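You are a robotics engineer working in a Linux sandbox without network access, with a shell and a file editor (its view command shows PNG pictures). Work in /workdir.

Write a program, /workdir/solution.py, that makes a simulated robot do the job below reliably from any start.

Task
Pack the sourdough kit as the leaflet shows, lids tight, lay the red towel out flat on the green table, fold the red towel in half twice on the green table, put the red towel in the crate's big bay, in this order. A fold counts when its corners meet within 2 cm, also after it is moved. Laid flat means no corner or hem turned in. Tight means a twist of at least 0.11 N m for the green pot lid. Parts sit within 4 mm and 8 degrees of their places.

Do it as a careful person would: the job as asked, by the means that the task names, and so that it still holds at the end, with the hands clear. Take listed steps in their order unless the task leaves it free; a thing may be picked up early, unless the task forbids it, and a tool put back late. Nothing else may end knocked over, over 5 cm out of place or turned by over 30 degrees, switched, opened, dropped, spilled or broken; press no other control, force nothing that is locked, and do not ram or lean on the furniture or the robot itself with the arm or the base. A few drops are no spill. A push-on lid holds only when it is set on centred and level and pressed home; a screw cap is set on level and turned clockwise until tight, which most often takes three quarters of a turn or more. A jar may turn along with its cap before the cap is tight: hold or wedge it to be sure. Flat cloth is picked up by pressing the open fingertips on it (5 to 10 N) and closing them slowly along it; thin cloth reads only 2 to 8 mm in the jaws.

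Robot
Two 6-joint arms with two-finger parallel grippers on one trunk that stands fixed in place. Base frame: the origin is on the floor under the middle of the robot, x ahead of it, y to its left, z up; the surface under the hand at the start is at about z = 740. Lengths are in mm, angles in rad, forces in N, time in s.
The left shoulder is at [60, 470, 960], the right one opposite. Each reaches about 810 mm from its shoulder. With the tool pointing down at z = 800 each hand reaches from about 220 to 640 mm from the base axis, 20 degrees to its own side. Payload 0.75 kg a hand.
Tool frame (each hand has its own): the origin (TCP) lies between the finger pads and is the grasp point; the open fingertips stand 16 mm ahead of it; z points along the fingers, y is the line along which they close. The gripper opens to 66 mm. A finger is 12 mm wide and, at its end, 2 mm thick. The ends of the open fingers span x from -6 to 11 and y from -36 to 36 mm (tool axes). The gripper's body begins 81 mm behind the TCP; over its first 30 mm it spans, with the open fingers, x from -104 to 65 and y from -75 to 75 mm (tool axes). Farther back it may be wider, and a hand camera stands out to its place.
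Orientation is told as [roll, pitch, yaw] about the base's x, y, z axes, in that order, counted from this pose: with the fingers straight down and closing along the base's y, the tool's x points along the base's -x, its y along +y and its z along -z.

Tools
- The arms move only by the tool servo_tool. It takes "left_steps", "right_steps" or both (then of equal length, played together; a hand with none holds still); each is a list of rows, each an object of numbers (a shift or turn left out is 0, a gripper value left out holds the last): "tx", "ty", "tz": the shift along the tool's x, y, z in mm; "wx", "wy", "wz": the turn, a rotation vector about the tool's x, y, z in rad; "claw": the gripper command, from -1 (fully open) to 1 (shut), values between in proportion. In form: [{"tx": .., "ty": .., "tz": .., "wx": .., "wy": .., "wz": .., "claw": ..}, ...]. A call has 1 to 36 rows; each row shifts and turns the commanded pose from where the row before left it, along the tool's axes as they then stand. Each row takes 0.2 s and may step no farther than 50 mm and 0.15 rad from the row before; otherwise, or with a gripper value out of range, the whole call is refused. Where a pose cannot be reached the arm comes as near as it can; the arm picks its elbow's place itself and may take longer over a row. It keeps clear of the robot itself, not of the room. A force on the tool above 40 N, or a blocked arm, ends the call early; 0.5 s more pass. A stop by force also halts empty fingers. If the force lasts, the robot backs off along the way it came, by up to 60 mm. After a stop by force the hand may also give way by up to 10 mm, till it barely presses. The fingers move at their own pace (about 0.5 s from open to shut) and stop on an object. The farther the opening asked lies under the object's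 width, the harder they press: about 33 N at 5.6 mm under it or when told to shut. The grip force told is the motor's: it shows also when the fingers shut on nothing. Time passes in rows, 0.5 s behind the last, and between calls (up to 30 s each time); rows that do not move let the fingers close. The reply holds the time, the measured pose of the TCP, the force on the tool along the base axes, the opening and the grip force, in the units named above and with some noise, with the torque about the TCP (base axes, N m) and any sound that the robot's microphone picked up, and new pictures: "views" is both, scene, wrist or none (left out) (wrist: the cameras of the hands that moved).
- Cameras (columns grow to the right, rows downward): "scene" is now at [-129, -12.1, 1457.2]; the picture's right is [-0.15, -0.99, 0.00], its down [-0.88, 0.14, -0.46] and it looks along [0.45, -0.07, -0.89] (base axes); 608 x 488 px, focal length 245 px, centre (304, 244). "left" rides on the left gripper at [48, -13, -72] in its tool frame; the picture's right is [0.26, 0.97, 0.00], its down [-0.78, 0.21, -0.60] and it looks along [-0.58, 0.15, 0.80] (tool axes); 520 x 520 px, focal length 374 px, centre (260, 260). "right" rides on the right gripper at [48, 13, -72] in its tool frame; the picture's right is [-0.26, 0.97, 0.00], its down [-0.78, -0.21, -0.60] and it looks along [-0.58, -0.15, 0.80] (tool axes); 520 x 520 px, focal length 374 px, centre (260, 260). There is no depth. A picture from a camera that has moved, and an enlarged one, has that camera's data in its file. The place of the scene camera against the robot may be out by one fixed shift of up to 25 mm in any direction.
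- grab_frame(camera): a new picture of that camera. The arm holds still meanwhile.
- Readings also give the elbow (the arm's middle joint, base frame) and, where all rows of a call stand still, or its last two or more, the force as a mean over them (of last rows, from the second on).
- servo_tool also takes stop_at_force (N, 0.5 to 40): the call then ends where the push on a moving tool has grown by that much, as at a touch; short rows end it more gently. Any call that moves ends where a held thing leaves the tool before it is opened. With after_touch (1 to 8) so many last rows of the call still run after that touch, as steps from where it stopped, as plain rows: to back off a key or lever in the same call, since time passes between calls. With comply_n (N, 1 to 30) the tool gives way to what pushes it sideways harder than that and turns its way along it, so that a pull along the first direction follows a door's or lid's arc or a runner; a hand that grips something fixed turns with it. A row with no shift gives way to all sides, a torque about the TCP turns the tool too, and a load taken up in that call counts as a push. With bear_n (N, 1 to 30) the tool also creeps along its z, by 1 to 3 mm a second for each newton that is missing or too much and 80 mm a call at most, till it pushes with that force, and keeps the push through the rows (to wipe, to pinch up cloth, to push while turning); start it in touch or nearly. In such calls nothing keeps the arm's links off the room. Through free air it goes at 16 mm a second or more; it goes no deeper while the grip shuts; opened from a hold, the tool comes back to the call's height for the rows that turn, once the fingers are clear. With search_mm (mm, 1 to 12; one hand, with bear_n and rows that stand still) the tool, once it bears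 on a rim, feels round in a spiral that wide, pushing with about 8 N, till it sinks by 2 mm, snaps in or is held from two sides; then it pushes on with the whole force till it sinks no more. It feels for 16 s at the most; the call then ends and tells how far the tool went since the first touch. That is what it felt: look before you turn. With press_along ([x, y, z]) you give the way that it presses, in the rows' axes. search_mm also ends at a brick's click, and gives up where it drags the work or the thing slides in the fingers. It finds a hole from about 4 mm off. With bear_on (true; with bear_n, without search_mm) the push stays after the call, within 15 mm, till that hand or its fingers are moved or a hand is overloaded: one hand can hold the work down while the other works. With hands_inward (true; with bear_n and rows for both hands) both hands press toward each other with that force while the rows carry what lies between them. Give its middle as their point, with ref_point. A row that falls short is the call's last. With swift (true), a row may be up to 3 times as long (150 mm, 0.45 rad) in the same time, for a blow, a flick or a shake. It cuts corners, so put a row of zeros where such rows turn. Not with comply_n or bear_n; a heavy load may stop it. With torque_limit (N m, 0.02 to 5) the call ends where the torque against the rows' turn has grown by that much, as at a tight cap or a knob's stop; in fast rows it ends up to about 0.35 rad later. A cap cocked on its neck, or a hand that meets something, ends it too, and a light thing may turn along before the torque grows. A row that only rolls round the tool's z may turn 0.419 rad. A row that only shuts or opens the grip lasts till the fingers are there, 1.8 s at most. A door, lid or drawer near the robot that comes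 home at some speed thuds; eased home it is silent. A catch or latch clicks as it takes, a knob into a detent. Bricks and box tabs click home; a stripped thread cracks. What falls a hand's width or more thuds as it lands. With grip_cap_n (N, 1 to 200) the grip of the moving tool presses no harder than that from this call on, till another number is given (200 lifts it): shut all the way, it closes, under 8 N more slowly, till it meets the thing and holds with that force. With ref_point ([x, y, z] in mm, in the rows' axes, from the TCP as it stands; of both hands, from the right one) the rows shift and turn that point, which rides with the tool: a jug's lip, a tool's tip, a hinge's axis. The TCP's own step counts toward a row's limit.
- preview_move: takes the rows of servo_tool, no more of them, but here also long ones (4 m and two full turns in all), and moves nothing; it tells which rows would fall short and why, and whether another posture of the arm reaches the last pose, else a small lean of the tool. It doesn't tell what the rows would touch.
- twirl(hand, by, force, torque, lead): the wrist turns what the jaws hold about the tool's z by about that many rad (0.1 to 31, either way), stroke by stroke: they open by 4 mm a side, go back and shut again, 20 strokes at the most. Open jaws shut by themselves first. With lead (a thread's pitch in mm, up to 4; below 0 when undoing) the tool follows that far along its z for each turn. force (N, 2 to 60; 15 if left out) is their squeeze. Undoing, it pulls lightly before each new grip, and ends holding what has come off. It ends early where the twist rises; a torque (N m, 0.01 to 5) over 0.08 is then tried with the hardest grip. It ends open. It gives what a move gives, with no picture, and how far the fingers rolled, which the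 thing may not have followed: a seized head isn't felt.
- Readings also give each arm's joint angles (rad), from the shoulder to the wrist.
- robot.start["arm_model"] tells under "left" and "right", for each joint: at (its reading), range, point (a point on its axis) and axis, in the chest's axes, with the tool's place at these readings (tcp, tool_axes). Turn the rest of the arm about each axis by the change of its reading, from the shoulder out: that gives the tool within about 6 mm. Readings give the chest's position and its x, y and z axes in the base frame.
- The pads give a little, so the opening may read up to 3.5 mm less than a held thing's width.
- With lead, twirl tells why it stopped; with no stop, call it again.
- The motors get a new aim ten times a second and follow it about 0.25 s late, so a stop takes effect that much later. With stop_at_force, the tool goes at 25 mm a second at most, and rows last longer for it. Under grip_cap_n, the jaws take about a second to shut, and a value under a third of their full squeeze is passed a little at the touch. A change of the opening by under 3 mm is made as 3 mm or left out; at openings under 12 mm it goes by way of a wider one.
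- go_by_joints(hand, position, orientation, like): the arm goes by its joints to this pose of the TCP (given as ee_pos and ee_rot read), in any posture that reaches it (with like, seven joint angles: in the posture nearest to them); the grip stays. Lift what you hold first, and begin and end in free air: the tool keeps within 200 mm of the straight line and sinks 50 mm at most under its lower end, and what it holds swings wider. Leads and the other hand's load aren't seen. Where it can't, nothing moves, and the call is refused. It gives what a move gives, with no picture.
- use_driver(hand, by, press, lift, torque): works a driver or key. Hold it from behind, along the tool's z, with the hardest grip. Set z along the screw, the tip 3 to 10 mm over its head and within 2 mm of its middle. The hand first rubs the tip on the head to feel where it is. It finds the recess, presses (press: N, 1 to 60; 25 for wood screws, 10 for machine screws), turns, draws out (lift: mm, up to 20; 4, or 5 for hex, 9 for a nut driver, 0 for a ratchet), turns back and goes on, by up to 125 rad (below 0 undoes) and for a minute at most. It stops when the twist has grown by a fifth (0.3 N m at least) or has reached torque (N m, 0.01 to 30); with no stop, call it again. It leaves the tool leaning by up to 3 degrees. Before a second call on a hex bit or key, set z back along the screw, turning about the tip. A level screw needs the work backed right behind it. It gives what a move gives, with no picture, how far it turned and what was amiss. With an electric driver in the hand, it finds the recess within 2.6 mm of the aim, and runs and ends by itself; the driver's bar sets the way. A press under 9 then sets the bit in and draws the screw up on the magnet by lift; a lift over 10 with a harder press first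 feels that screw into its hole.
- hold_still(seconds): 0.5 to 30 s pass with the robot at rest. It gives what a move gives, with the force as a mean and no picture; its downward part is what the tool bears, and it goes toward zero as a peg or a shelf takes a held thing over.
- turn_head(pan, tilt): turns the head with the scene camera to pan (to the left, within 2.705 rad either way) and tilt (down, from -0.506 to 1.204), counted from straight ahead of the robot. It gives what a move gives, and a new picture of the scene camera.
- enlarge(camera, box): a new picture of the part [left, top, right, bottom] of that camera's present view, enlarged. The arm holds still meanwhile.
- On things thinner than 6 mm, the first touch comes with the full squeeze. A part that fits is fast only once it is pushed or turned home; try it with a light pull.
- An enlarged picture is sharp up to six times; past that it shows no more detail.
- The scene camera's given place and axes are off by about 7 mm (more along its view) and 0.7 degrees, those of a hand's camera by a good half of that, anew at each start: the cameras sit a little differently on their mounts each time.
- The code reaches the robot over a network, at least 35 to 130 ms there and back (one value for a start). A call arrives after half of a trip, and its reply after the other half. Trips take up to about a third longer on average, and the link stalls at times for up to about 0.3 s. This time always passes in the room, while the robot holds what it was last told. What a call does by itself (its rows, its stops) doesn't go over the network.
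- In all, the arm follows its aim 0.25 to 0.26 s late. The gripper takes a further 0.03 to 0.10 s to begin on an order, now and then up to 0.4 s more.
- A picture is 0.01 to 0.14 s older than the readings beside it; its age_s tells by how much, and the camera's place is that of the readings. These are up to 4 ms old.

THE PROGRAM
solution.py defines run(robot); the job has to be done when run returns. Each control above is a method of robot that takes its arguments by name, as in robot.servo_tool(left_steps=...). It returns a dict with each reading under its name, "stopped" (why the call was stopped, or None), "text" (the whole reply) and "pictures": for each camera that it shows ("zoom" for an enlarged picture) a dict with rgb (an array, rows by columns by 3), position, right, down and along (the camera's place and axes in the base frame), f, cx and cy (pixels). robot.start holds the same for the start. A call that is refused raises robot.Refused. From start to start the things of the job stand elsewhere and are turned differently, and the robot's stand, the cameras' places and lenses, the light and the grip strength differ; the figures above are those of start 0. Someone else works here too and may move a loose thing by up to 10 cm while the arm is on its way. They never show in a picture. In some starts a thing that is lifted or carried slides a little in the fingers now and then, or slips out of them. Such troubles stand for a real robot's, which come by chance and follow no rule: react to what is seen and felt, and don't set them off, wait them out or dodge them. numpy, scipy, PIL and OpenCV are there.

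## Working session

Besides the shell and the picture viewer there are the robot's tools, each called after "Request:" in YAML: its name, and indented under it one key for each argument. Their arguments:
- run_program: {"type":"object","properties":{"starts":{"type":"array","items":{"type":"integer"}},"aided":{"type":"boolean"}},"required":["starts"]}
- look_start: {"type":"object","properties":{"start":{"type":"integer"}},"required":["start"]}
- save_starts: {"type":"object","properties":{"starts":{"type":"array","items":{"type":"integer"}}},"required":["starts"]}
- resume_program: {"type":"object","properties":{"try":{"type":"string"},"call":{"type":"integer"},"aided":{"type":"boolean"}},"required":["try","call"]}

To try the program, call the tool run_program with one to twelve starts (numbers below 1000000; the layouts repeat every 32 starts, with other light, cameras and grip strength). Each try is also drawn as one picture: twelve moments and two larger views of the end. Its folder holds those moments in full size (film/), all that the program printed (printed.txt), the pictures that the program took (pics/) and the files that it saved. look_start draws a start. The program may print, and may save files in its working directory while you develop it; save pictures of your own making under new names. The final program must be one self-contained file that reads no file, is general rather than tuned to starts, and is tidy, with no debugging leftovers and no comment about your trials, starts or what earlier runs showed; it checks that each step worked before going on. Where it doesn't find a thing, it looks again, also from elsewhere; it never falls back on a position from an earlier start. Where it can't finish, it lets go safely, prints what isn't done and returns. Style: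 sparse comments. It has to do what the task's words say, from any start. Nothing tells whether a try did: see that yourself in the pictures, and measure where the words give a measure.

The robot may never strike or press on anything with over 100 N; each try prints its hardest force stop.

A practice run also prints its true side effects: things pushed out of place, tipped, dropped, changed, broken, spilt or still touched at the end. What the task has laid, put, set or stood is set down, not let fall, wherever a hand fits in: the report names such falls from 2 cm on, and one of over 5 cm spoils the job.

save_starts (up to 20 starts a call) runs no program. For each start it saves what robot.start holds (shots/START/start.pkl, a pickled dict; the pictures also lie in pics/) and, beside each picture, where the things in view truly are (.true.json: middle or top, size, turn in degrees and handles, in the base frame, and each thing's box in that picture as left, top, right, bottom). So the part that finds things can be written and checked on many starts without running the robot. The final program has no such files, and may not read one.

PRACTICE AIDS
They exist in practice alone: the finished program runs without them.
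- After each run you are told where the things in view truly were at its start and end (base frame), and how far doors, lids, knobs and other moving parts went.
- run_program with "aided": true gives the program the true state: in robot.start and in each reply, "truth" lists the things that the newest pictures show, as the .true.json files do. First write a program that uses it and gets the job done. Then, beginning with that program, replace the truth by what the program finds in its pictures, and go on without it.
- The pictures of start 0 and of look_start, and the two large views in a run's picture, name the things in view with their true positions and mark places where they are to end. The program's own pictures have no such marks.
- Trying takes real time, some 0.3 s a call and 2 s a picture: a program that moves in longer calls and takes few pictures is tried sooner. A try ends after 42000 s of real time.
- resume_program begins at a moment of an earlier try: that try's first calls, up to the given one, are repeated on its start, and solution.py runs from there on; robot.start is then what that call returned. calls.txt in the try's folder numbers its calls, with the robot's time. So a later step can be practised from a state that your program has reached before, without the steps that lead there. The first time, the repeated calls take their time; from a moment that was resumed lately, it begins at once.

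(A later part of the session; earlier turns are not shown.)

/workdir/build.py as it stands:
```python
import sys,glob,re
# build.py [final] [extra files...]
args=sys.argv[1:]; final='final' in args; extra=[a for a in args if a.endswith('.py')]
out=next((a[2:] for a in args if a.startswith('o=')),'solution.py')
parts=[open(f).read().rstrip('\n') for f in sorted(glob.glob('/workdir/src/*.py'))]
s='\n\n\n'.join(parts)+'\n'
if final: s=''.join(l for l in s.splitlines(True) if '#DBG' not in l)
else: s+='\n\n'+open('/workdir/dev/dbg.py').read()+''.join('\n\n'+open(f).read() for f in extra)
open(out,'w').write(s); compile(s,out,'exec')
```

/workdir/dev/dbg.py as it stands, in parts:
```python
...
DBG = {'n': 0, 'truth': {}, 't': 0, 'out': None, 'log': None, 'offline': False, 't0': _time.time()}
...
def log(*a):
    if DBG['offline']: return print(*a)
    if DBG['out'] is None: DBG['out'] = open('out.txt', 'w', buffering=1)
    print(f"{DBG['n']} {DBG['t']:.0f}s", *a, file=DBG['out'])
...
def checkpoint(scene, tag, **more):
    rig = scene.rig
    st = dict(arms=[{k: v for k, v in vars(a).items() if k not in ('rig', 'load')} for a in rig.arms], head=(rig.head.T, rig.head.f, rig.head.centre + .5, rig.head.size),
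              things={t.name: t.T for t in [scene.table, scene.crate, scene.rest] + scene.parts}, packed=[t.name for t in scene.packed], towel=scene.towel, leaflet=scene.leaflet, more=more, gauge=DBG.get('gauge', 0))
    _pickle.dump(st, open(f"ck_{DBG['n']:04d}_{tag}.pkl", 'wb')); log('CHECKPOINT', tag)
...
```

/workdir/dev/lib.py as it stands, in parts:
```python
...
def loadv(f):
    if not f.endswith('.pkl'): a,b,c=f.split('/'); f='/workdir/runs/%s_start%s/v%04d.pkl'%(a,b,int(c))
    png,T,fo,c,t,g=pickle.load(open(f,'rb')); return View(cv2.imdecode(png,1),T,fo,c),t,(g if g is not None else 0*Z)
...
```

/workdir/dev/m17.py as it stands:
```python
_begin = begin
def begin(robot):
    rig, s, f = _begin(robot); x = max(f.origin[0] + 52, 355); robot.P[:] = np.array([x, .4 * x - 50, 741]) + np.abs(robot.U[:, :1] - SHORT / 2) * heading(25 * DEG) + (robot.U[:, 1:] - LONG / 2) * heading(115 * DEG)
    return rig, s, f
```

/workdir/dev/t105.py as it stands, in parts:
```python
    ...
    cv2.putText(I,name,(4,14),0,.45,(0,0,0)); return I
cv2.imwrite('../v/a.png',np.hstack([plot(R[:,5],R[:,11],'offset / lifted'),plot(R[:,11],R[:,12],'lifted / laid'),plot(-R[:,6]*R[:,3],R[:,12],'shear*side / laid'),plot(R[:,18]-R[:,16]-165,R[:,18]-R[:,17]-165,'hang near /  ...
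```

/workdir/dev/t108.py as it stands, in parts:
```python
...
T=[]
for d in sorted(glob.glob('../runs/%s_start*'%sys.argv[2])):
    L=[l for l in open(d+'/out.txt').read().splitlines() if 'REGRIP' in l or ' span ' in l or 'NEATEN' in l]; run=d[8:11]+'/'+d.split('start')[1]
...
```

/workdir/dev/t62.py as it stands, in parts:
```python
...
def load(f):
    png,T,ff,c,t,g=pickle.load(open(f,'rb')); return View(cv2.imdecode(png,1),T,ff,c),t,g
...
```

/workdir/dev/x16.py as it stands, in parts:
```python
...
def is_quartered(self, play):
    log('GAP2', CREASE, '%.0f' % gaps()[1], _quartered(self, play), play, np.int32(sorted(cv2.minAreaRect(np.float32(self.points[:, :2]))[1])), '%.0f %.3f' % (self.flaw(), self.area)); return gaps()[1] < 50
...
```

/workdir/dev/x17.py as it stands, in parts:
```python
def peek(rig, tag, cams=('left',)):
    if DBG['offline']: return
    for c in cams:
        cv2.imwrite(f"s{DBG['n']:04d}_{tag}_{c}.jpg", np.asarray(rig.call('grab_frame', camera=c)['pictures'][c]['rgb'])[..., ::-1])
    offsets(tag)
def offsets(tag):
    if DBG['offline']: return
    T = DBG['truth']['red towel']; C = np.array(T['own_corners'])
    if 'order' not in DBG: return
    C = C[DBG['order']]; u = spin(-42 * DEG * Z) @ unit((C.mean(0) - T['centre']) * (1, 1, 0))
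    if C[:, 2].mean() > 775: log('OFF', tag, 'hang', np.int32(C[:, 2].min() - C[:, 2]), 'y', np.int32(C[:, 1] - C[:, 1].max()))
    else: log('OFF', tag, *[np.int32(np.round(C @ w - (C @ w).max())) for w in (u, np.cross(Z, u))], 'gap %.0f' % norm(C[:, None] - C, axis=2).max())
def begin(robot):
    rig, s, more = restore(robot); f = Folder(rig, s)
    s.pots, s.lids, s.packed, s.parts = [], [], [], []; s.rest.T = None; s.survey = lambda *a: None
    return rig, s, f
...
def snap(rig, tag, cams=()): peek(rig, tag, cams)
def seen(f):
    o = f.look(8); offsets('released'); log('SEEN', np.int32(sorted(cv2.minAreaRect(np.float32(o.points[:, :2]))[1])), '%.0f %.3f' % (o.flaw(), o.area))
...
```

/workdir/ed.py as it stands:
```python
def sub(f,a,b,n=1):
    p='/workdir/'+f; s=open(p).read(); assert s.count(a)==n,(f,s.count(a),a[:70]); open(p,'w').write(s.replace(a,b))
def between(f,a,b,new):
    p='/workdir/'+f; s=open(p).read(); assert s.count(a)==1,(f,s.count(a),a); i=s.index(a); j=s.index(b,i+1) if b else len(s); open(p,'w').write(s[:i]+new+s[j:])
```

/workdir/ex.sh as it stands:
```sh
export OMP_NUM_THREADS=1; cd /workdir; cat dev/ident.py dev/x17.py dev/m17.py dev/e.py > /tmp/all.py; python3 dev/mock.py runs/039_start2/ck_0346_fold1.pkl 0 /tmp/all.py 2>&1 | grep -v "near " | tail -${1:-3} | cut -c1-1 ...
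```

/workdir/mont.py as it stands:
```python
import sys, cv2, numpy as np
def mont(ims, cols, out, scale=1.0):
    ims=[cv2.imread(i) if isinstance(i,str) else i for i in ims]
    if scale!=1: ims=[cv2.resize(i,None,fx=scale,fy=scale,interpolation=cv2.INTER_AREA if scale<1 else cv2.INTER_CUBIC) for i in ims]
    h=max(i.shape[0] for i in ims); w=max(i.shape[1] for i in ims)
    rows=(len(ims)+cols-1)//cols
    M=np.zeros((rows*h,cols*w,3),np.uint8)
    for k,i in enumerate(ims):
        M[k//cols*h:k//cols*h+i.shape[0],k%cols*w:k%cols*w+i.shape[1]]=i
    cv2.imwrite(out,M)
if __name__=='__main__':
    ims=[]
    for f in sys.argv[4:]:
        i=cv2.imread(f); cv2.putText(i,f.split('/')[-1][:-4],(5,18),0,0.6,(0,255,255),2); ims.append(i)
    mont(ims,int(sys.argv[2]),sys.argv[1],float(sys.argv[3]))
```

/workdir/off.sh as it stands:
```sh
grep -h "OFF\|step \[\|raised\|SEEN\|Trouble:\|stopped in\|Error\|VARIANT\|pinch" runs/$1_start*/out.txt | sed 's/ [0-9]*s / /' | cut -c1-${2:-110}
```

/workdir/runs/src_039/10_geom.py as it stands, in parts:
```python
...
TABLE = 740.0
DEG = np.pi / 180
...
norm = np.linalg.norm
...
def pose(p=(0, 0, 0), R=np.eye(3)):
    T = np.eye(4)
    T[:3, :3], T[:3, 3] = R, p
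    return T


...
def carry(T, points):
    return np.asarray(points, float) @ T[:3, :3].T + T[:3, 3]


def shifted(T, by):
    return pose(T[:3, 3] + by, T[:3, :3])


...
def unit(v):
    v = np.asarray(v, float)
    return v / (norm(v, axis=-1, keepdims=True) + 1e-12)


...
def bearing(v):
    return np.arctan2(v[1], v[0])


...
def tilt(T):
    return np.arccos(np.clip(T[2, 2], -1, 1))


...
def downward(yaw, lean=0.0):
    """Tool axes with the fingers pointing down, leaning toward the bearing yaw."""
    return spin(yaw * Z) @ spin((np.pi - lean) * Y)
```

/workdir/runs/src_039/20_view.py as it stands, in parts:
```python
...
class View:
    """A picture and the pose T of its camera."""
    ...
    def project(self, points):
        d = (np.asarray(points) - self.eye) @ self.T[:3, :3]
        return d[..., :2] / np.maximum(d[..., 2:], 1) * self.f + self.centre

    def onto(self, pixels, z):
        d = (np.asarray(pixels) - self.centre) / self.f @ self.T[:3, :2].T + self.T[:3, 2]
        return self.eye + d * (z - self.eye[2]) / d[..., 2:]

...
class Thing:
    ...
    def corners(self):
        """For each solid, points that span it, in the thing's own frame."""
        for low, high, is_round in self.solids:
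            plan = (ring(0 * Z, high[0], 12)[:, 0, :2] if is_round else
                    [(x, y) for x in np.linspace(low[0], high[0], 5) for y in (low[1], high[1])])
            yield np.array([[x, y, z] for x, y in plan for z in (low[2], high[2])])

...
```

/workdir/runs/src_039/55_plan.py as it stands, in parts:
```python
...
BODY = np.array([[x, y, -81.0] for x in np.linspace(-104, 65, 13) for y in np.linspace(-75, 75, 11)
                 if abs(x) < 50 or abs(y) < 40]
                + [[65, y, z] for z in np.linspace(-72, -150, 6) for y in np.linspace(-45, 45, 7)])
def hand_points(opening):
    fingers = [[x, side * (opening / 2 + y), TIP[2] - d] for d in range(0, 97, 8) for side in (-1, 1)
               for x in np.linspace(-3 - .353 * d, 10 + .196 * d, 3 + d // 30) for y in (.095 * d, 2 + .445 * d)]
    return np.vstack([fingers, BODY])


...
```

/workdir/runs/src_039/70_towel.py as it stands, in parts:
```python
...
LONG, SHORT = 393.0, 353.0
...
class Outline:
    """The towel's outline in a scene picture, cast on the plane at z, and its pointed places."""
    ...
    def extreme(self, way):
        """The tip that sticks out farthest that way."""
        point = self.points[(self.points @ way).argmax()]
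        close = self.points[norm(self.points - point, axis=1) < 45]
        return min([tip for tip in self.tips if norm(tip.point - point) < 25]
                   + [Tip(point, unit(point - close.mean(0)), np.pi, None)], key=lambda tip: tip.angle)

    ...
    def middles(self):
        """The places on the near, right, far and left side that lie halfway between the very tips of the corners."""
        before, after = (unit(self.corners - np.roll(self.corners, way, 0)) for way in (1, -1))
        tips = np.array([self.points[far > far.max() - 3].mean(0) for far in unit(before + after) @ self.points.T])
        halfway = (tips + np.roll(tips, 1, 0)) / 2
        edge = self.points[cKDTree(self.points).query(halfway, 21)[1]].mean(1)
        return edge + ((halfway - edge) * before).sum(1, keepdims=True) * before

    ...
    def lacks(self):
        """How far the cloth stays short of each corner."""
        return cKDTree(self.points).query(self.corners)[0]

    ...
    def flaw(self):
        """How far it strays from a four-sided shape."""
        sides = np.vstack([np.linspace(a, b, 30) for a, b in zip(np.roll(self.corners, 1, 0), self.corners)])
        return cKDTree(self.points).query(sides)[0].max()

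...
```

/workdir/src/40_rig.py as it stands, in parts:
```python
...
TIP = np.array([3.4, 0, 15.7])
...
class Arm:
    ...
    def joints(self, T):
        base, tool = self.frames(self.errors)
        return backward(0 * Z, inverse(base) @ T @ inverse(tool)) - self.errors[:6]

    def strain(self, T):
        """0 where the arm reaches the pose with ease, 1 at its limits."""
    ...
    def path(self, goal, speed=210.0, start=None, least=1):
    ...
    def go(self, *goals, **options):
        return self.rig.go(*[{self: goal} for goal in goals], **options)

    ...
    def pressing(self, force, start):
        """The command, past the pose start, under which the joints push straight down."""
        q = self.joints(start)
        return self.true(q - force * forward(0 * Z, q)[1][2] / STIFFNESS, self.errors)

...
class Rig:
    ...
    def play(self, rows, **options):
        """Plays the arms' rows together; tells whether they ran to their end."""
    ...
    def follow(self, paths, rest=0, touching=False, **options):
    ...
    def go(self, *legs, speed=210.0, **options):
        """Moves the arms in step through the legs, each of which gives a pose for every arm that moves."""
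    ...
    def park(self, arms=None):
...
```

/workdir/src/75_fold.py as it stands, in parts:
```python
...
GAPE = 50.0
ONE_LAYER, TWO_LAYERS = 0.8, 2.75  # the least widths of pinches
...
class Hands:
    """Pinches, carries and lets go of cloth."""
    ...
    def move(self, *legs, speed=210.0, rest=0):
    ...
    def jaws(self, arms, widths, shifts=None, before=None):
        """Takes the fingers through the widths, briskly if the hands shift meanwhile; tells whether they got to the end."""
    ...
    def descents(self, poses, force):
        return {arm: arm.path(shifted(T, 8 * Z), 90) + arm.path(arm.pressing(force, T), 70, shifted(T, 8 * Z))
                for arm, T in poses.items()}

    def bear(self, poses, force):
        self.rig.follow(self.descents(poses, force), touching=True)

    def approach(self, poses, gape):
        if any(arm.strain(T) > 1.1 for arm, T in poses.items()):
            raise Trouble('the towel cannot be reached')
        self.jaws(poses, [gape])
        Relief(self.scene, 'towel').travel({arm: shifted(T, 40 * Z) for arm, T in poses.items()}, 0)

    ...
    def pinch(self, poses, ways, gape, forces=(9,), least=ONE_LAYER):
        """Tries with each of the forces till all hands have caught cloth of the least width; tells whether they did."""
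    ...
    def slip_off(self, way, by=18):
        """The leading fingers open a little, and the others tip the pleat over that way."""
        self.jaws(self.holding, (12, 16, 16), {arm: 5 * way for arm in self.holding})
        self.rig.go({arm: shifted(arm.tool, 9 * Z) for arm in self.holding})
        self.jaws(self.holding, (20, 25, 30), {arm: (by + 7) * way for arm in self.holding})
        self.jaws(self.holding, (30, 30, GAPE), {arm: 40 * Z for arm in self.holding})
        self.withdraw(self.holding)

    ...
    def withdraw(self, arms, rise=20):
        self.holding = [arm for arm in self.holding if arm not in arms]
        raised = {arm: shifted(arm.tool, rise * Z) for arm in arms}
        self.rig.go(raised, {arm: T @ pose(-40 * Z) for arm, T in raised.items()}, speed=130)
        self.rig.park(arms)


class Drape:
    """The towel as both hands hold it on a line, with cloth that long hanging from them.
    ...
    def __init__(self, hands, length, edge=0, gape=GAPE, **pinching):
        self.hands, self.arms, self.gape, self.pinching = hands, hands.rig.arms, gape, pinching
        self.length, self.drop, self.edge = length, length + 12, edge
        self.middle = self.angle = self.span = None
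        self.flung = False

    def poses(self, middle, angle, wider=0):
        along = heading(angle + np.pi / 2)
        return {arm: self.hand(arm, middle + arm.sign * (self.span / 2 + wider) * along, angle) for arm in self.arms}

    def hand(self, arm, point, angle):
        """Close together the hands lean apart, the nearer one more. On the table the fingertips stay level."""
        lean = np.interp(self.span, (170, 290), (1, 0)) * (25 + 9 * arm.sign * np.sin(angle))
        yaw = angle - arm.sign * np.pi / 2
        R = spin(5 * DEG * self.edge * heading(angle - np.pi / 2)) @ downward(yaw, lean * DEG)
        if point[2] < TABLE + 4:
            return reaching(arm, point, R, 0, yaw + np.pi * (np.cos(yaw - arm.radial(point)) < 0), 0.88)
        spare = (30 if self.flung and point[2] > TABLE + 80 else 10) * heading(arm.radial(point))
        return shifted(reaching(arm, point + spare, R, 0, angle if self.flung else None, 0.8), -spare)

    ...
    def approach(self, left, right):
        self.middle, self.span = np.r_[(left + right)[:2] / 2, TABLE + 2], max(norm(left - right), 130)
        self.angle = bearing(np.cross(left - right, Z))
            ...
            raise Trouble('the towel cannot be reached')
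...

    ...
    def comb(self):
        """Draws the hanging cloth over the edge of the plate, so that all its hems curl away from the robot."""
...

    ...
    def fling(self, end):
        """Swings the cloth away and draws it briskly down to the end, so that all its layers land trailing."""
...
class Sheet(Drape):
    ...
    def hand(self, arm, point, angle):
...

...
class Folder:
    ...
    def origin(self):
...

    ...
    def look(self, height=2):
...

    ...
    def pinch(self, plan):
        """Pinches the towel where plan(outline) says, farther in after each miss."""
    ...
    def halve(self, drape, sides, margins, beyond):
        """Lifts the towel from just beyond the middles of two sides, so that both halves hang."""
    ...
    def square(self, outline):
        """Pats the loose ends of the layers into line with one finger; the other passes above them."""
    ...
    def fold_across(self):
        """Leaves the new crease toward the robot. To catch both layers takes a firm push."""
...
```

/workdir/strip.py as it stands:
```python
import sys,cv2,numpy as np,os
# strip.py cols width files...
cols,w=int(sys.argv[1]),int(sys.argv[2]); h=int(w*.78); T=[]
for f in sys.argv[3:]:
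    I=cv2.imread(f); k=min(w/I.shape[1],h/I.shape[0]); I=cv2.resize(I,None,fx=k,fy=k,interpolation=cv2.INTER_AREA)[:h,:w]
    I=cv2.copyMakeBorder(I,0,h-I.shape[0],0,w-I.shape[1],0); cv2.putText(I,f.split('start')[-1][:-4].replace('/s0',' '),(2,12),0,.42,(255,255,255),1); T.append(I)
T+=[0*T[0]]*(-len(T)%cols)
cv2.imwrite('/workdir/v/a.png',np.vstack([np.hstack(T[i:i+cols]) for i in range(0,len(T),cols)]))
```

```bash
cd /workdir && export OMP_NUM_THREADS=1 && cat ed.py && sed -n 1,8p src/55_plan.py && sed -n 31,88p src/55_plan.py && python3 - <<'E'
from ed import *
f='src/75_fold.py'
between(f,'    def square(self, outline):','    def fold_across(self):','')
E
grep -n "def square\|def fold_across" -B2 src/75_fold.py
```

```text
def sub(f,a,b,n=1):
    p='/workdir/'+f; s=open(p).read(); assert s.count(a)==n,(f,s.count(a),a[:70]); open(p,'w').write(s.replace(a,b))
def between(f,a,b,new):
    p='/workdir/'+f; s=open(p).read(); assert s.count(a)==1,(f,s.count(a),a); i=s.index(a); j=s.index(b,i+1) if b else len(s); open(p,'w').write(s[:i]+new+s[j:])
# ---------------------------------------------------------------- keeping clear

PLATE = 200, 833  # front edge and top of the plate that bears the arms
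BODY = np.array([[x, y, -81.0] for x in np.linspace(-104, 65, 13) for y in np.linspace(-75, 75, 11)
                 if abs(x) < 50 or abs(y) < 40]
                + [[65, y, z] for z in np.linspace(-72, -150, 6) for y in np.linspace(-45, 45, 7)])


class Relief:
    """How high things stand on the table, widened by margins of -1 to 4 cells; the first leaves out the soft towel."""

    def __init__(self, scene, *without):
        hard = TABLE + scene.leaflet
        hard[GRID[..., 0] < PLATE[0]] = PLATE[1]
        for thing in scene.known:
            if thing not in without:
                for corners in thing.corners():
                    corners = carry(thing.T, corners)
                    hard = np.maximum(hard, footprint(corners) * np.float32(corners[:, 2].max()))
        self.rig, self.heights = scene.rig, hard if 'towel' in without else np.maximum(hard, TABLE + scene.towel)
        self.maps = np.array([cv2.erode(hard, disk(1))] + [cv2.dilate(self.heights, disk(margin)) for margin in range(5)])

    def depths(self, points):
        """How deep the points reach into the relief, for each margin."""
        i, j = cells(points).T
        return (self.maps[:, i, j] - points[:, 2]).max(1)

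    def cost(self, arm, T, points, rise=80):
        """How awkward and how tight the pose is; about 40 at the limit of what can be done."""
        strain = max(arm.strain(T), arm.strain(shifted(T, rise * Z)))
        if strain > 1:
            return np.inf
        depths, q = self.depths(carry(T, points)), arm.joints(T)
        return (np.inf if depths[0] > 0 else
                np.clip(depths[1:], 0, 8) @ (6, 2, 1, .5, .3) + 40 * strain ** 3 + 2 * abs(q[3]) + 1.5 * q[5] ** 2)

    def best_pose(self, arm, part, place, hold, play):
        """The cost and the tool pose of the best way to have the part, held so, at that place, with play for the fingers."""
        points, best = hand_points(min(part.girth(hold) + play, OPEN)), (np.inf, None)
        for turn in range(part.turns):
            T = place @ pose(R=spin(2 * np.pi * turn / part.turns * Z)) @ inverse(hold)
            if abs(T[2, 1]) < 0.15:
                cramped = 0 if part.is_round else 100 * max(arm.strain(slanted(T, TIP)) - 0.85, 0)
                best = min(best, (self.cost(arm, T, points) + cramped, T), key=first)
        return best

    def route(self, arm, goal):
        """Up, across over everything and down to the goal."""
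        points, path = hand_points(arm.width), [arm.tool]
        if arm.load:
            points = np.vstack([points] + [carry(arm.hold, corners) for corners in arm.load.corners()])
        top = max(T[2, 3] + self.depths(carry(T, points))[-1] for T in path + arm.path(goal, 60)) + 15
        if not arm.load and norm(arm.miss(goal)[:2]) > 40:
            top = max(top, TABLE + 95)
        for T in [shifted(T, (top - T[2, 3]) * Z) for T in (arm.tool, goal) if T[2, 3] < top] + [goal]:
            path += arm.path(T, start=path[-1])
        return path[1:]

    def travel(self, goals, rest=2):
        for _ in range(3):
            self.rig.follow({arm: self.route(arm, goal) for arm, goal in goals.items()}, rest)
            for arm in goals:
                arm.check_load()
            if all(norm(arm.miss(goal)) < 12 for arm, goal in goals.items()):
                return
        raise Trouble('an arm is held up')
562-            raise Trouble('the first fold is uneven')
563-
564:    def fold_across(self):
```

```bash
cd /workdir && export OMP_NUM_THREADS=1 && python3 - <<'E'
from ed import *
f='src/75_fold.py'
sub(f,"""        self.flung = False
""","""        self.flung, self.slant = False, 0
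""")
sub(f,"point + spare, R, 0, angle if self.flung","point + spare, R, self.slant, angle if self.flung")
E
cat > dev/e.py <<'E'
def run(robot):
    rig, s, f = begin(robot); DBG['order'] = [2, 3, 0, 1]
    d = Drape(f.hands, (LONG - GAPE) / 2); d.span = 143; d.flung = True
    for x, z in ((310, 7), (350, 7), (350, 200), (610, 190), (635, 190)):
      for d.slant in (0, 30, 40, 50):
        out = []
        for arm, T in d.poses(np.array([x, 40, TABLE + z]), 0).items():
            P = carry(T, np.vstack([hand_points(0), BODY - 30 * Z])); B = carry(T, BODY)
            out.append('%.2f z%.0f x%.0f lean %.0f' % (arm.strain(T), B[:, 2].min() - TABLE, min(P[P[:, 2] < 840][:, 0], default=999), np.arcsin(T[0, 2]) / DEG) + str(arm.joints(T)[3:]))
        print(x, z, d.slant, out)
E
bash ex.sh 20
```

```text
310 7 30 ['0.68 z28 x174 lean 29[ 2.44  0.32 -1.72]', '0.71 z28 x174 lean 29[-1.87  0.31  1.16]']
310 7 40 ['0.11 z15 x165 lean 36[ 2.39  0.51 -1.68]', '0.21 z15 x165 lean 36[-2.05  0.48  1.32]']
310 7 50 ['0.00 z-3 x157 lean 44[ 2.34  0.75 -1.66]', '0.00 z-3 x157 lean 44[-2.13  0.69  1.39]']
350 7 0 ['0.39 z60 x275 lean 0[-0.71  0.42  1.49]', '0.00 z60 x275 lean 0[ 0.46  0.58 -1.14]']
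350 7 30 ['0.73 z26 x212 lean 30[ 2.54  0.31 -1.71]', '0.77 z26 x212 lean 30[-1.92  0.29  1.12]']
350 7 40 ['0.29 z15 x205 lean 36[ 2.5   0.46 -1.68]', '0.39 z15 x205 lean 36[-2.09  0.42  1.28]']
350 7 50 ['0.11 z-3 x197 lean 44[ 2.46  0.7  -1.65]', '0.00 z-3 x197 lean 44[-2.21  0.64  1.38]']
350 200 0 ['0.00 z253 x999 lean 0[-0.35  0.89  1.04]', '0.00 z253 x999 lean 0[ 0.25  1.03 -0.85]']
350 200 30 ['0.48 z224 x999 lean 27[0.38 0.39 0.49]', '0.00 z224 x999 lean 27[-0.46  0.56 -0.38]']
350 200 40 ['0.65 z208 x999 lean 36[ 0.98  0.34 -0.07]', '0.13 z208 x999 lean 36[-0.92  0.51  0.02]']
350 200 50 ['0.39 z190 x999 lean 44[ 1.56  0.42 -0.6 ]', '0.00 z190 x999 lean 44[-1.4   0.55  0.44]']
610 190 0 ['0.06 z223 x999 lean 20[-0.2   0.91  1.26]', '0.00 z191 x999 lean 39[-0.25  0.56 -0.96]']
610 190 30 ['0.00 z214 x999 lean 27[-0.14  0.68  1.28]', '0.00 z191 x999 lean 39[-0.25  0.56 -0.96]']
610 190 40 ['0.43 z198 x999 lean 36[-0.03  0.41  1.24]', '0.00 z191 x999 lean 39[-0.25  0.56 -0.96]']
610 190 50 ['0.90 z187 x999 lean 41[0.12 0.25 1.14]', '0.39 z180 x999 lean 44[-0.46  0.42 -0.79]']
635 190 0 ['0.00 z214 x999 lean 27[-0.15  0.76  1.29]', '0.35 z176 x999 lean 46[-0.43  0.43 -0.86]']
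635 190 30 ['0.00 z214 x999 lean 27[-0.15  0.76  1.29]', '0.35 z176 x999 lean 46[-0.43  0.43 -0.86]']
635 190 40 ['0.25 z198 x999 lean 36[-0.06  0.47  1.29]', '0.35 z176 x999 lean 46[-0.43  0.43 -0.86]']
635 190 50 ['1.06 z180 x999 lean 44[0.17 0.2  1.12]', '0.35 z176 x999 lean 46[-0.43  0.43 -0.86]']
time 0
```

```bash
cd /workdir && export OMP_NUM_THREADS=1 && python3 - <<'E'
from ed import *
f='src/75_fold.py'
sub(f,"""        self.flung, self.slant = False, 0
""","""        self.flung = False
""")
sub(f,"point + spare, R, self.slant, angle if self.flung","point + spare, R, 0, angle if self.flung")
E
cat > dev/e.py <<'E'
def run(robot):
    rig, s, f = begin(robot); DBG['order'] = [2, 3, 0, 1]; h = f.hands; arm = rig.left
    d = Drape(f.hands, (LONG - GAPE) / 2, forces=(20, 23), least=1 if DBG['offline'] else TWO_LAYERS)
    f.halve(d, [2, 0], (24, 12), 5); d.comb(); d.fling(np.array([f.origin[0] + 42, 40, TABLE]))
    h.slip_off(-X); o = f.look(4); offsets('released'); checkpoint(s, 'fold2')
    nr, fr, fl, nl = o.corners * (1, 1, 0) + TABLE * Z; u = unit(fl - nl); v = np.cross(Z, u)
    at = lambda a, b, z=4: pose(nl + a * u - b * v + z * Z, downward(bearing(u) - np.pi / 2)) @ pose(-TIP)
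    h.approach({arm: at(9, 15)}, 0); peek(rig, 'above')
    h.bear({arm: at(9, 15)}, 10); peek(rig, 'a pressed')
    arm.go(at(9, 15, 35), at(9, 60, 35)); offsets('a off'); h.bear({arm: at(9, 60)}, 10); offsets('a2 pressed')
    arm.go(at(9, 60, 35), at(45, 20, 35)); h.bear({arm: at(45, 20)}, 3); offsets('b pressed')
    rig.follow({arm: arm.path(arm.pressing(3, at(25, 20)), 40, arm.aim)}, touching=True); peek(rig, 'b stroked')
    arm.go(at(25, 20, 35)); peek(rig, 'b off'); h.withdraw([arm]); seen(f)
E
bash ex.sh 3
```

```text
  look 0.20 39 [174.03 161.64 251.19 141.52] [[334, -37], [474, -117], [435, 130], [294, 131]]
SEEN [156 240] 39 0.196
time 62.80000000000028
```

Request:
resume_program:
  try: "039_start2"
  call: 346
  aided: true

```text
start 2: the program ran to its end; ended at 650 s after 47 calls; force stops 0; side effects: sk starter on the floor; sk flour on the floor; sk flour lid on the floor; sk seed on the floor; sk seed lid on the floor; sk salt on the floor; picture: runs/044_start2/film.png
truly, at the start (base frame, mm): sourdough kit crate middle [601.0, -340.0, 758.0], turned -119.0 degrees; starter pot middle [514.0, 232.0, 771.0], turned 154.0 degrees; flour pot middle [348.0, 358.0, 768.0], turned -118.0 degrees; seed pot middle [606.0, 85.0, 765.0], turned -117.0 degrees; salt pot middle [610.0, 405.0, 762.0], turned -74.0 degrees; round flour brush middle [424.0, 236.0, 768.0], turned 0.0 degrees; small bowl scraper middle [533.0, 440.0, 776.0], turned -112.0 degrees; green pot lid middle [604.0, 278.0, 747.0], turned 161.0 degrees; yellow pot lid middle [488.0, 95.0, 747.0], turned -158.0 degrees; purple pot lid middle [507.0, 334.0, 747.0], turned -180.0 degrees; blue pot lid middle [320.0, 178.0, 747.0], turned -120.0 degrees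; red towel middle [410.0, -37.0, 758.0], its own corners [[470.0, 22.0, 741.0], [540.0, -83.0, 752.0], [350.0, -58.0, 741.0], [351.0, 77.0, 741.0]], 29% lying open; green table top [600.0, -20.0, 740.0], turned -90.0 degrees; crate's big bay top [656.0, -370.0, 745.0], turned -119.0 degrees; scraper rest middle [533.0, 440.0, 749.0], turned -112.0 degrees
truly, at the end (base frame, mm): sourdough kit crate middle [464.0, -419.0, 758.0], turned -9.0 degrees; green pot lid middle [591.0, 351.0, 747.0], turned 164.0 degrees; red towel middle [378.0, 48.0, 744.0], its own corners [[463.0, 146.0, 746.0], [457.0, 147.0, 746.0], [454.0, 142.0, 741.0], [460.0, 136.0, 745.0]], 27% lying open; green table top [600.0, -20.0, 740.0], turned -90.0 degrees; crate's big bay top [474.0, -358.0, 745.0], turned -9.0 degrees
```

```bash
cd /workdir && bash off.sh 044; grep "look" runs/044*/out.txt | cut -c1-130; python3 strip.py 3 1400 runs/044*/s*left.jpg $(ls runs/044*/s*look.jpg | tail -2)
```

```text
9   ! servo_tool {'stopped': 'stopped in row 16 (left hand): the held thing left the tool; the commanded pose 
10 pinch left [511.9 159.4 742. ] lean 17 [-0.9 -0.6  0.8] 8.1 29.0 20
10 pinch right [387.9 101.  742. ] lean 33 [-0.4  3.3  0.5] 6.4 29.0 20
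11   raised [('left', 2.0), ('right', 3.5)]
14   ! servo_tool {'stopped': 'stopped in row 14 (left hand): the held thing left the tool; the commanded pose
15 pinch left [511.9 159.4 742. ] lean 17 [-1.3 -1.1  1.1] 8.1 14.5 23
16   raised [('left', 3.8), ('right', 3.5)]
17 OFF lifted hang [ -8   0  -5 -12] y [  0 -41 -62 -65]
19 OFF hung [-37 -28  -8   0] [  0 -16 -24 -31] gap 49
21 OFF laid [-13  -7  -3   0] [ -3 -10   0  -3] gap 14
29 OFF released [-11  -6  -2   0] [-2 -9  0 -3] gap 13
32 OFF above [-11  -6  -2   0] [-2 -9  0 -3] gap 13
34 OFF a pressed [-9 -5  0 -2] [-2 -9  0 -1] gap 11
35 OFF a off [-10  -6   0  -3] [-3 -9  0  0] gap 12
36 OFF a2 pressed [-10  -6   0  -6] [ -4 -10  -1   0] gap 12
38 OFF b pressed [-10  -6   0  -6] [ -4 -11  -1   0] gap 12
40 OFF b stroked [-9 -4  0 -6] [ -5 -11  -2   0] gap 12
42 OFF b off [-9 -4  0 -6] [ -5 -11  -2   0] gap 11
46 OFF released [-9 -4  0 -6] [ -5 -11  -2   0] gap 11
46 SEEN [182 212] 9 0.258
3 560s   look area 0.494 flaw 7.9 [396.7 169.9 397.7 173.6] [[457, -77], [612, -8], [447, 353], [289, 281]] [([447, 353], 88), ([2
29 626s   look area 0.258 flaw 5.5 [179.  197.4 179.9 200.4] [[298, -52], [495, -43], [486, 136], [286, 126]] [([479, 137], 94), (
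46 650s   look area 0.258 flaw 9.4 [179.5 198.1 182.6 199.5] [[292, -53], [489, -31], [459, 148], [261, 123]] [([496, -19], 91), (
```

View /workdir/v/a.png

```text
read_image /workdir/v/a.png failed: ret.returncode=1, ret.stderr=b'convert: the picture is 4200x2184 pixels; each side may be at most 4096\n'
```

```bash
cd /workdir && python3 strip.py 3 420 runs/044*/s*left.jpg $(ls runs/044*/s*look.jpg | tail -2)
```

```text
(no output)
```

View /workdir/v/a.png

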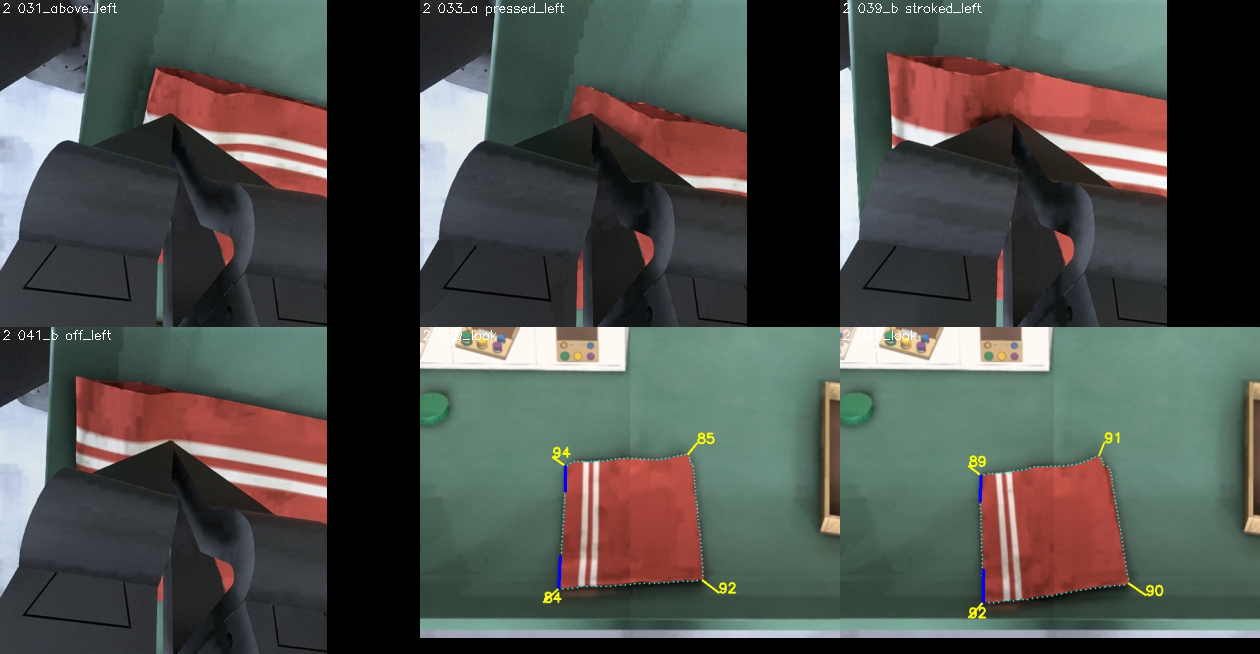

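```bash
cd /workdir/dev && export OMP_NUM_THREADS=1 && cat t108.py | head -20; cat > t113.py <<'E'
# notch at the loose corner of the quartered towel against the true gap
from lib import *
import re
tiles=[]; K=[]
for d in sorted(sum([glob.glob('../runs/%s_start*'%a) for a in sys.argv[1:]],[])):
    try: O=open(d+'/out.txt').read().splitlines()
    except OSError: continue
    for i,l in enumerate(O):
        if ' flung ' not in l: continue
        n=next((int(x.split()[0]) for x in O[i:i+25] if ' look area' in x),None)
        if n is None or (d,n) in K: continue
        K.append((d,n)); png,T,f,c,t,g=pickle.load(open(d+'/v%04d.pkl'%n,'rb'))
        v=View(cv2.imdecode(png,1),T,f,c); o=Outline(v,TABLE+8); C=np.array(t['own_corners'])+(g if g is not None else 0)
        gp=norm(C[:,None]-C,axis=2).max(); k=o.corners[2]; u=unit(k-o.corners[3]); w=unit(k-o.corners[1])
        P=o.points[norm(o.points-k,axis=1)<48]; est=[norm(P[(P@(w+s*u)).argmax()]-P[(P@(u+s*w)).argmax()]) for s in (.2,.3,.45)]
        name='%s/%s@%d'%(d[9:11],d.split('start')[1],n)
        print(name,'gap %.0f'%gp,'est',np.int32(est),'box',np.int32(sorted(cv2.minAreaRect(np.float32(o.points[:,:2]))[1])),'sides',np.int32(o.sides),'flaw %.0f lack %.0f'%(o.flaw(),o.lacks()[2]),o.is_quartered(13))
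        if gp<40:
            G=k+np.arange(20,-60,-.4)[:,None,None]*u+np.arange(20,-60,-.4)[None,:,None]*w; p=np.float32(v.project(G)); I=np.uint8(np.clip(cv2.remap(np.float32(v.rgb),p[...,0],p[...,1],cv2.INTER_CUBIC),0,255))[...,::-1].copy()
            for q in v.onto(v.project(C),TABLE+8): cv2.circle(I,(int((20-(q-k)@w)/.4),int((20-(q-k)@u)/.4)),2,(255,255,0),-1)
            cv2.putText(I,name+' %.0f'%gp,(2,12),0,.42,(255,255,255),1); tiles.append(I)
tiles+=[tiles[0]*0]*(-len(tiles)%6); cv2.imwrite('../v/a.png',np.vstack([np.hstack(tiles[i:i+6]) for i in range(0,len(tiles),6)]))
E
python3 t113.py 035 037 038 039 040 041 043 044
```

```text
# states at which a hem-end grip was not judged open
from lib import *
T=[]
for d in sorted(glob.glob('../runs/%s_start*'%sys.argv[2])):
    L=[l for l in open(d+'/out.txt').read().splitlines() if 'REGRIP' in l or ' span ' in l or 'NEATEN' in l]; run=d[8:11]+'/'+d.split('start')[1]
    for i,l in enumerate(L):
        if i>1 and 'REGRIP' in l and 'REGRIP' in L[i-2] and 'True' in L[i-2] and ' span ' in L[i-1] and float(L[i-1].split()[-1])<393:
            n=int(l.split()[0]); v,t,g=loadv('%s/%d'%(run,n)); o=Outline(v); I,px=ortho(v,o.corners.mean(0),250,TABLE+2,.5)
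            left,right=(tip.point for tip in o.ends(NEAR)); length,depths=o.hem(NEAR)
            cv2.putText(I,'%s/%d a%.2f l%.0f dx%.0f s%.1f'%(run[4:],n,o.area,length,abs(left[0]-right[0]),(depths>0).mean()),(2,12),0,.4,(255,255,255),1); T.append(I)
            for p in (left,right): cv2.circle(I,px(p),4,(0,255,255),1)
grid(T,int(sys.argv[1]))
35/0@389 gap 18 est [28 24  7] box [181 218] sides [179 203 180 197] flaw 12 lack 6 True
35/2@361 gap 24 est [29 15 13] box [182 205] sides [179 200 177 191] flaw 6 lack 6 True
35/3@294 gap 269 est [17 11  5] box [186 203] sides [198 186 201 177] flaw 14 lack 6 True
35/4@385 gap 16 est [20 15  5] box [179 204] sides [176 195 179 193] flaw 6 lack 6 True
35/6@326 gap 264 est [53 53 51] box [206 208] sides [179 193 208 199] flaw 22 lack 22 False
35/7@450 gap 32 est [35 35 35] box [190 209] sides [197 173 213 195] flaw 26 lack 26 False
35/9@310 gap 269 est [46 40 38] box [187 213] sides [196 178 217 185] flaw 25 lack 25 False
37/64@1042 gap 16 est [3 3 1] box [178 203] sides [175 193 178 198] flaw 6 lack 2 True
37/65@1231 gap 22 est [28 19 19] box [181 210] sides [181 194 177 198] flaw 10 lack 10 True
37/68@1416 gap 21 est [9 9 3] box [181 208] sides [180 197 176 195] flaw 6 lack 3 True
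37/74@1019 gap 130 est [56 40 29] box [218 241] sides [172 244 233 183] flaw 45 lack 11 False
37/78@955 gap 16 est [20 17 17] box [185 212] sides [174 198 186 198] flaw 13 lack 10 True
37/79@1096 gap 33 est [29 28 28] box [178 202] sides [171 194 178 193] flaw 16 lack 16 True
37/79@1395 gap 70 est [47 45 41] box [210 216] sides [165 208 224 197] flaw 29 lack 29 False
37/83@910 gap 51 est [30 30 30] box [198 208] sides [170 196 198 201] flaw 21 lack 21 False
38/70@904 gap 47 est [46 46 44] box [187 215] sides [173 194 183 207] flaw 19 lack 19 True
38/73@950 gap 190 est [8 3 1] box [231 250] sides [191 217 267 192] flaw 50 lack 3 False
38/86@1101 gap 40 est [41 41 41] box [182 207] sides [173 198 182 204] flaw 21 lack 21 False
38/89@915 gap 22 est [32 28 23] box [182 204] sides [177 200 182 192] flaw 11 lack 9 True
38/92@918 gap 16 est [19 15 15] box [181 207] sides [174 196 180 197] flaw 11 lack 5 True
39/12@455 gap 36 est [26 24 24] box [180 217] sides [180 196 179 199] flaw 9 lack 9 True
39/16@475 gap 68 est [40 40 38] box [199 214] sides [178 202 201 213] flaw 34 lack 34 False
39/16@736 gap 30 est [3 3 3] box [194 198] sides [178 180 195 191] flaw 9 lack 2 False
39/18@300 gap 25 est [26  3  1] box [178 214] sides [177 198 174 197] flaw 7 lack 5 True
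39/2@377 gap 54 est [51 48 44] box [204 208] sides [170 206 210 202] flaw 30 lack 30 False
39/2@772 gap 35 est [13 11 11] box [179 217] sides [172 202 180 194] flaw 11 lack 11 True
39/3@372 gap 30 est [34 27 25] box [185 216] sides [177 209 185 187] flaw 11 lack 3 True
39/7@314 gap 257 est [30 24 22] box [189 205] sides [173 196 189 190] flaw 12 lack 12 True
39/7@491 gap 257 est [17 17 15] box [183 220] sides [175 206 184 195] flaw 13 lack 8 False
39/7@679 gap 257 est [7 5 1] box [178 202] sides [175 195 176 192] flaw 6 lack 4 True
39/8@366 gap 269 est [5 5 3] box [180 220] sides [179 196 179 202] flaw 8 lack 1 False
39/9@304 gap 269 est [19 15  7] box [181 220] sides [172 207 183 198] flaw 10 lack 3 False
39/9@600 gap 269 est [26  1  1] box [206 215] sides [168 208 223 195] flaw 35 lack 6 False
40/2@38 gap 18 est [33 30  9] box [183 202] sides [177 194 183 199] flaw 11 lack 11 True
41/2@27 gap 17 est [16 15 11] box [180 202] sides [178 197 178 196] flaw 8 lack 8 True
43/2@23 gap 29 est [37 35 33] box [181 212] sides [176 200 183 195] flaw 15 lack 15 True
44/2@29 gap 13 est [15 15  9] box [180 206] sides [178 196 178 199] flaw 5 lack 5 True
```

View /workdir/v/a.png

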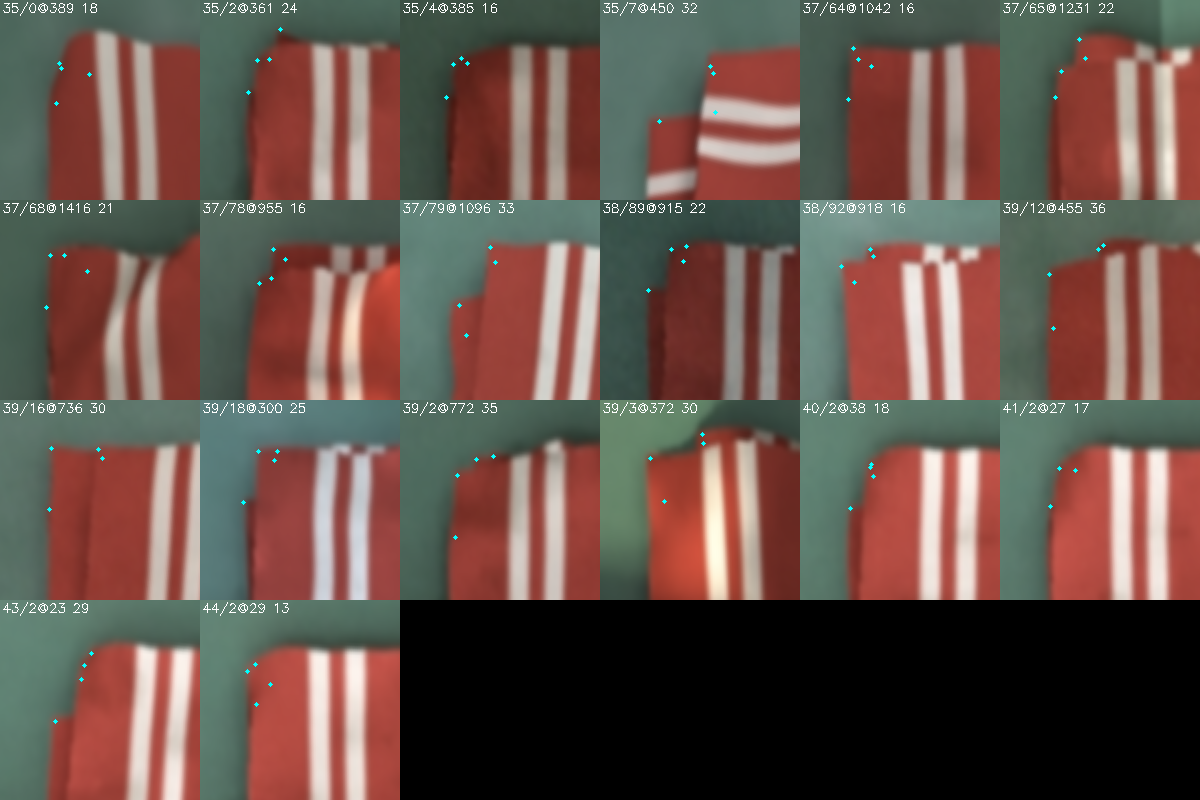

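```bash
cd /workdir && export OMP_NUM_THREADS=1 && grep -h "stopped in" runs/044*/out.txt | cut -c1-420; for n in 040 041 042 043; do echo "== $n"; bash off.sh $n 120 | grep -v "OFF\|SEEN\|pinch" | head -14; done; cd dev; cat t110.py | head -3; python3 t110.py 037 038 | cut -c1-200 | head -30
```

```text
9 574s   ! servo_tool {'stopped': 'stopped in row 16 (left hand): the held thing left the tool; the commanded pose is now the measured one'}
14 591s   ! servo_tool {'stopped': 'stopped in row 14 (left hand): the held thing left the tool; the commanded pose is now the measured one'}
== 040
10    step [(42.0, 0.0, 19.2), (43.2, 0.1, 17.8)]
11    step [(35.7, 0.0, 18.9), (35.7, 0.0, 19.0)]
12    step [(27.8, 0.1, 20.7), (28.7, 0.0, 18.9)]
13    step [(21.5, 0.0, 18.4), (20.6, 0.0, 18.3)]
14    step [(14.5, 0.0, 18.9), (12.8, 5.3, 16.1)]
15   ! servo_tool {'stopped': 'stopped in row 1 (right hand): the held thing left the tool; the commanded pose is now th
16   ! servo_tool {'stopped': 'stopped in row 1 (left hand): the held thing left the tool; the commanded pose is now the
17    step [(4.1, 25.9, 3.1), (6.7, 3.3, 3.3)]
18   raised [('left', 4.1), ('right', 6.7)]
47   raised [('right', 4.6)]
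== 041
11   raised [('left', 5.5), ('right', 6.7)]
== 042
11   raised [('left', 4.1), ('right', 6.1)]
== 043
10   raised [('left', 2.6), ('right', 5.2)]
41   raised [('right', 4.3)]
# fold-2 first closing: bearing balance against result
from lib import *
from scipy.spatial.transform import Rotation
37/64   l Fz20 Fy-5 M+0.10 tilt+2.9 w3.8  r Fz21 Fy+4 M-0.04 tilt-0.1 w5.3  
37/65   l Fz20 Fy-0 M+0.18 tilt+0.3 w3.4  r Fz20 Fy-0 M+0.15 tilt+2.0 w3.6  
37/68   l Fz20 Fy-9 M+0.43 tilt+2.9 w4.5  r Fz22 Fy+4 M-0.16 tilt+2.8 w3.5  
37/74   l Fz21 Fy+0 M-0.03 tilt-0.9 w2.2  r Fz22 Fy+6 M-0.26 tilt+0.2 w3.8  in row 5 (right hand): the held thing left
37/78   l Fz19 Fy-7 M+0.32 tilt+0.0 w4.2  r Fz19 Fy+7 M-0.24 tilt+2.4 w3.0  
37/79   l Fz20 Fy+1 M+0.15 tilt-0.0 w2.2  r Fz19 Fy+6 M-0.11 tilt+2.5 w0.0  in row 3 (left hand): the held thing left 
37/79   l Fz20 Fy-9 M+0.39 tilt+0.2 w2.1  r Fz21 Fy+8 M-0.46 tilt+2.8 w2.0  in row 4 (right hand): the held thing left
37/83   l Fz19 Fy-9 M+0.27 tilt+1.8 w2.3  r Fz22 Fy+5 M-0.17 tilt-1.4 w1.9  in row 2 (left hand): the held thing left 
38/67   l Fz20 Fy-8 M+0.54 tilt+0.4 w2.7  r Fz20 Fy+7 M-0.43 tilt+2.8 w2.7  in row 3 (left hand): the held thing left 
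38/70   l Fz20 Fy-9 M+0.48 tilt+0.9 w2.8  r Fz19 Fy-0 M-0.05 tilt-1.0 w3.9  in row 5 (left hand): the held thing left 
38/73   l Fz21 Fy-9 M+0.33 tilt+1.3 w6.3  r Fz21 Fy+3 M-0.12 tilt+0.3 w3.4  
38/86   l Fz19 Fy-6 M+0.13 tilt-0.6 w2.9  r Fz20 Fy+1 M+0.10 tilt-3.4 w4.7  in row 2 (left hand): the held thing left 
38/89   l Fz20 Fy-7 M+0.21 tilt+0.2 w3.8  r Fz22 Fy+7 M-0.40 tilt-0.2 w2.9  
38/92   l Fz20 Fy-2 M+0.26 tilt-0.5 w3.4  r Fz22 Fy+8 M-0.39 tilt+4.9 w5.8  
['stopped in row 4 (right hand): the held thing left the tool; the commanded pose is now the measured one', 'stopped in row 5 (right hand): the held thing left the tool; the commanded pose is now the 
```

```bash
cd /workdir && export OMP_NUM_THREADS=1 && cat > dev/e.py <<'E'
OPT = {}
def gather(self, poses, ways, gape, force):
    rows = self.rig.rows(self.descents(poses, force), rest=3)
    ok = self.rig.play({arm: rows[arm] + [{'claw': 1.0}] for arm in poses}, **OPT)
    log('VARIANT', ok, [(arm.side, arm.width, int(180 - tilt(T) / DEG)) for arm, T in poses.items()])
    if not ok: self.jaws(poses, [0])
    return poses
def run(robot):
    rig, s, f = begin(robot); h = f.hands; Hands.gather = gather
    d = Drape(f.hands, (LONG - GAPE) / 2); o = f.look(3)
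    left, right = o.middles()[[2, 0]]; along = unit(left - right)
    d.approach(*(np.array([left - 24 * along, right + 12 * along]) + 5 * np.cross(along, Z)))
    poses = d.poses(d.middle, d.angle)
    def trial(poses):
        h.move({arm: shifted(T, 35 * Z) for arm, T in poses.items()}, speed=120)
        h.pinch(poses, {arm: 0 * Z for arm in poses}, GAPE, (20,)); h.holding = []
        for arm in poses: snap(rig, 'held', [arm.side])
        h.jaws(poses, (20, 20, GAPE), {arm: 40 * Z for arm in poses})
    trial(poses); rig.park()
    for arm, cells_ in ((rig.left, 6), (rig.right, 6), (rig.left, 3), (rig.right, 3)):
        o = f.look(3); nr, fr, fl, nl = (o.extreme(unit(c - o.corners.mean(0))).point for c in o.corners)
        a, b = (fl, fr) if arm is rig.left else (nr, nl)
        edge = o.points[np.abs(norm(o.points - a, axis=1) - cells_ * 22.06) < 1.1]; p = edge[norm(edge - a - cells_ * 22 * unit(b - a), axis=1).argmin()]
        u = unit(p - a); inward = np.cross(Z, u) * (-1 if np.cross(Z, u) @ (o.corners.mean(0) - p) < 0 else 1)
        T = d.hand(arm, np.r_[(p + 24 * inward)[:2], TABLE + 2], bearing(-arm.sign * inward))
        h.approach({arm: T}, GAPE); trial({arm: T}); rig.park()
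E
bash ex.sh 3
```

```text
VARIANT True [('right', 2.5, 22)]
  raised [('right', 2.5)]
time 87.4000000000005
```

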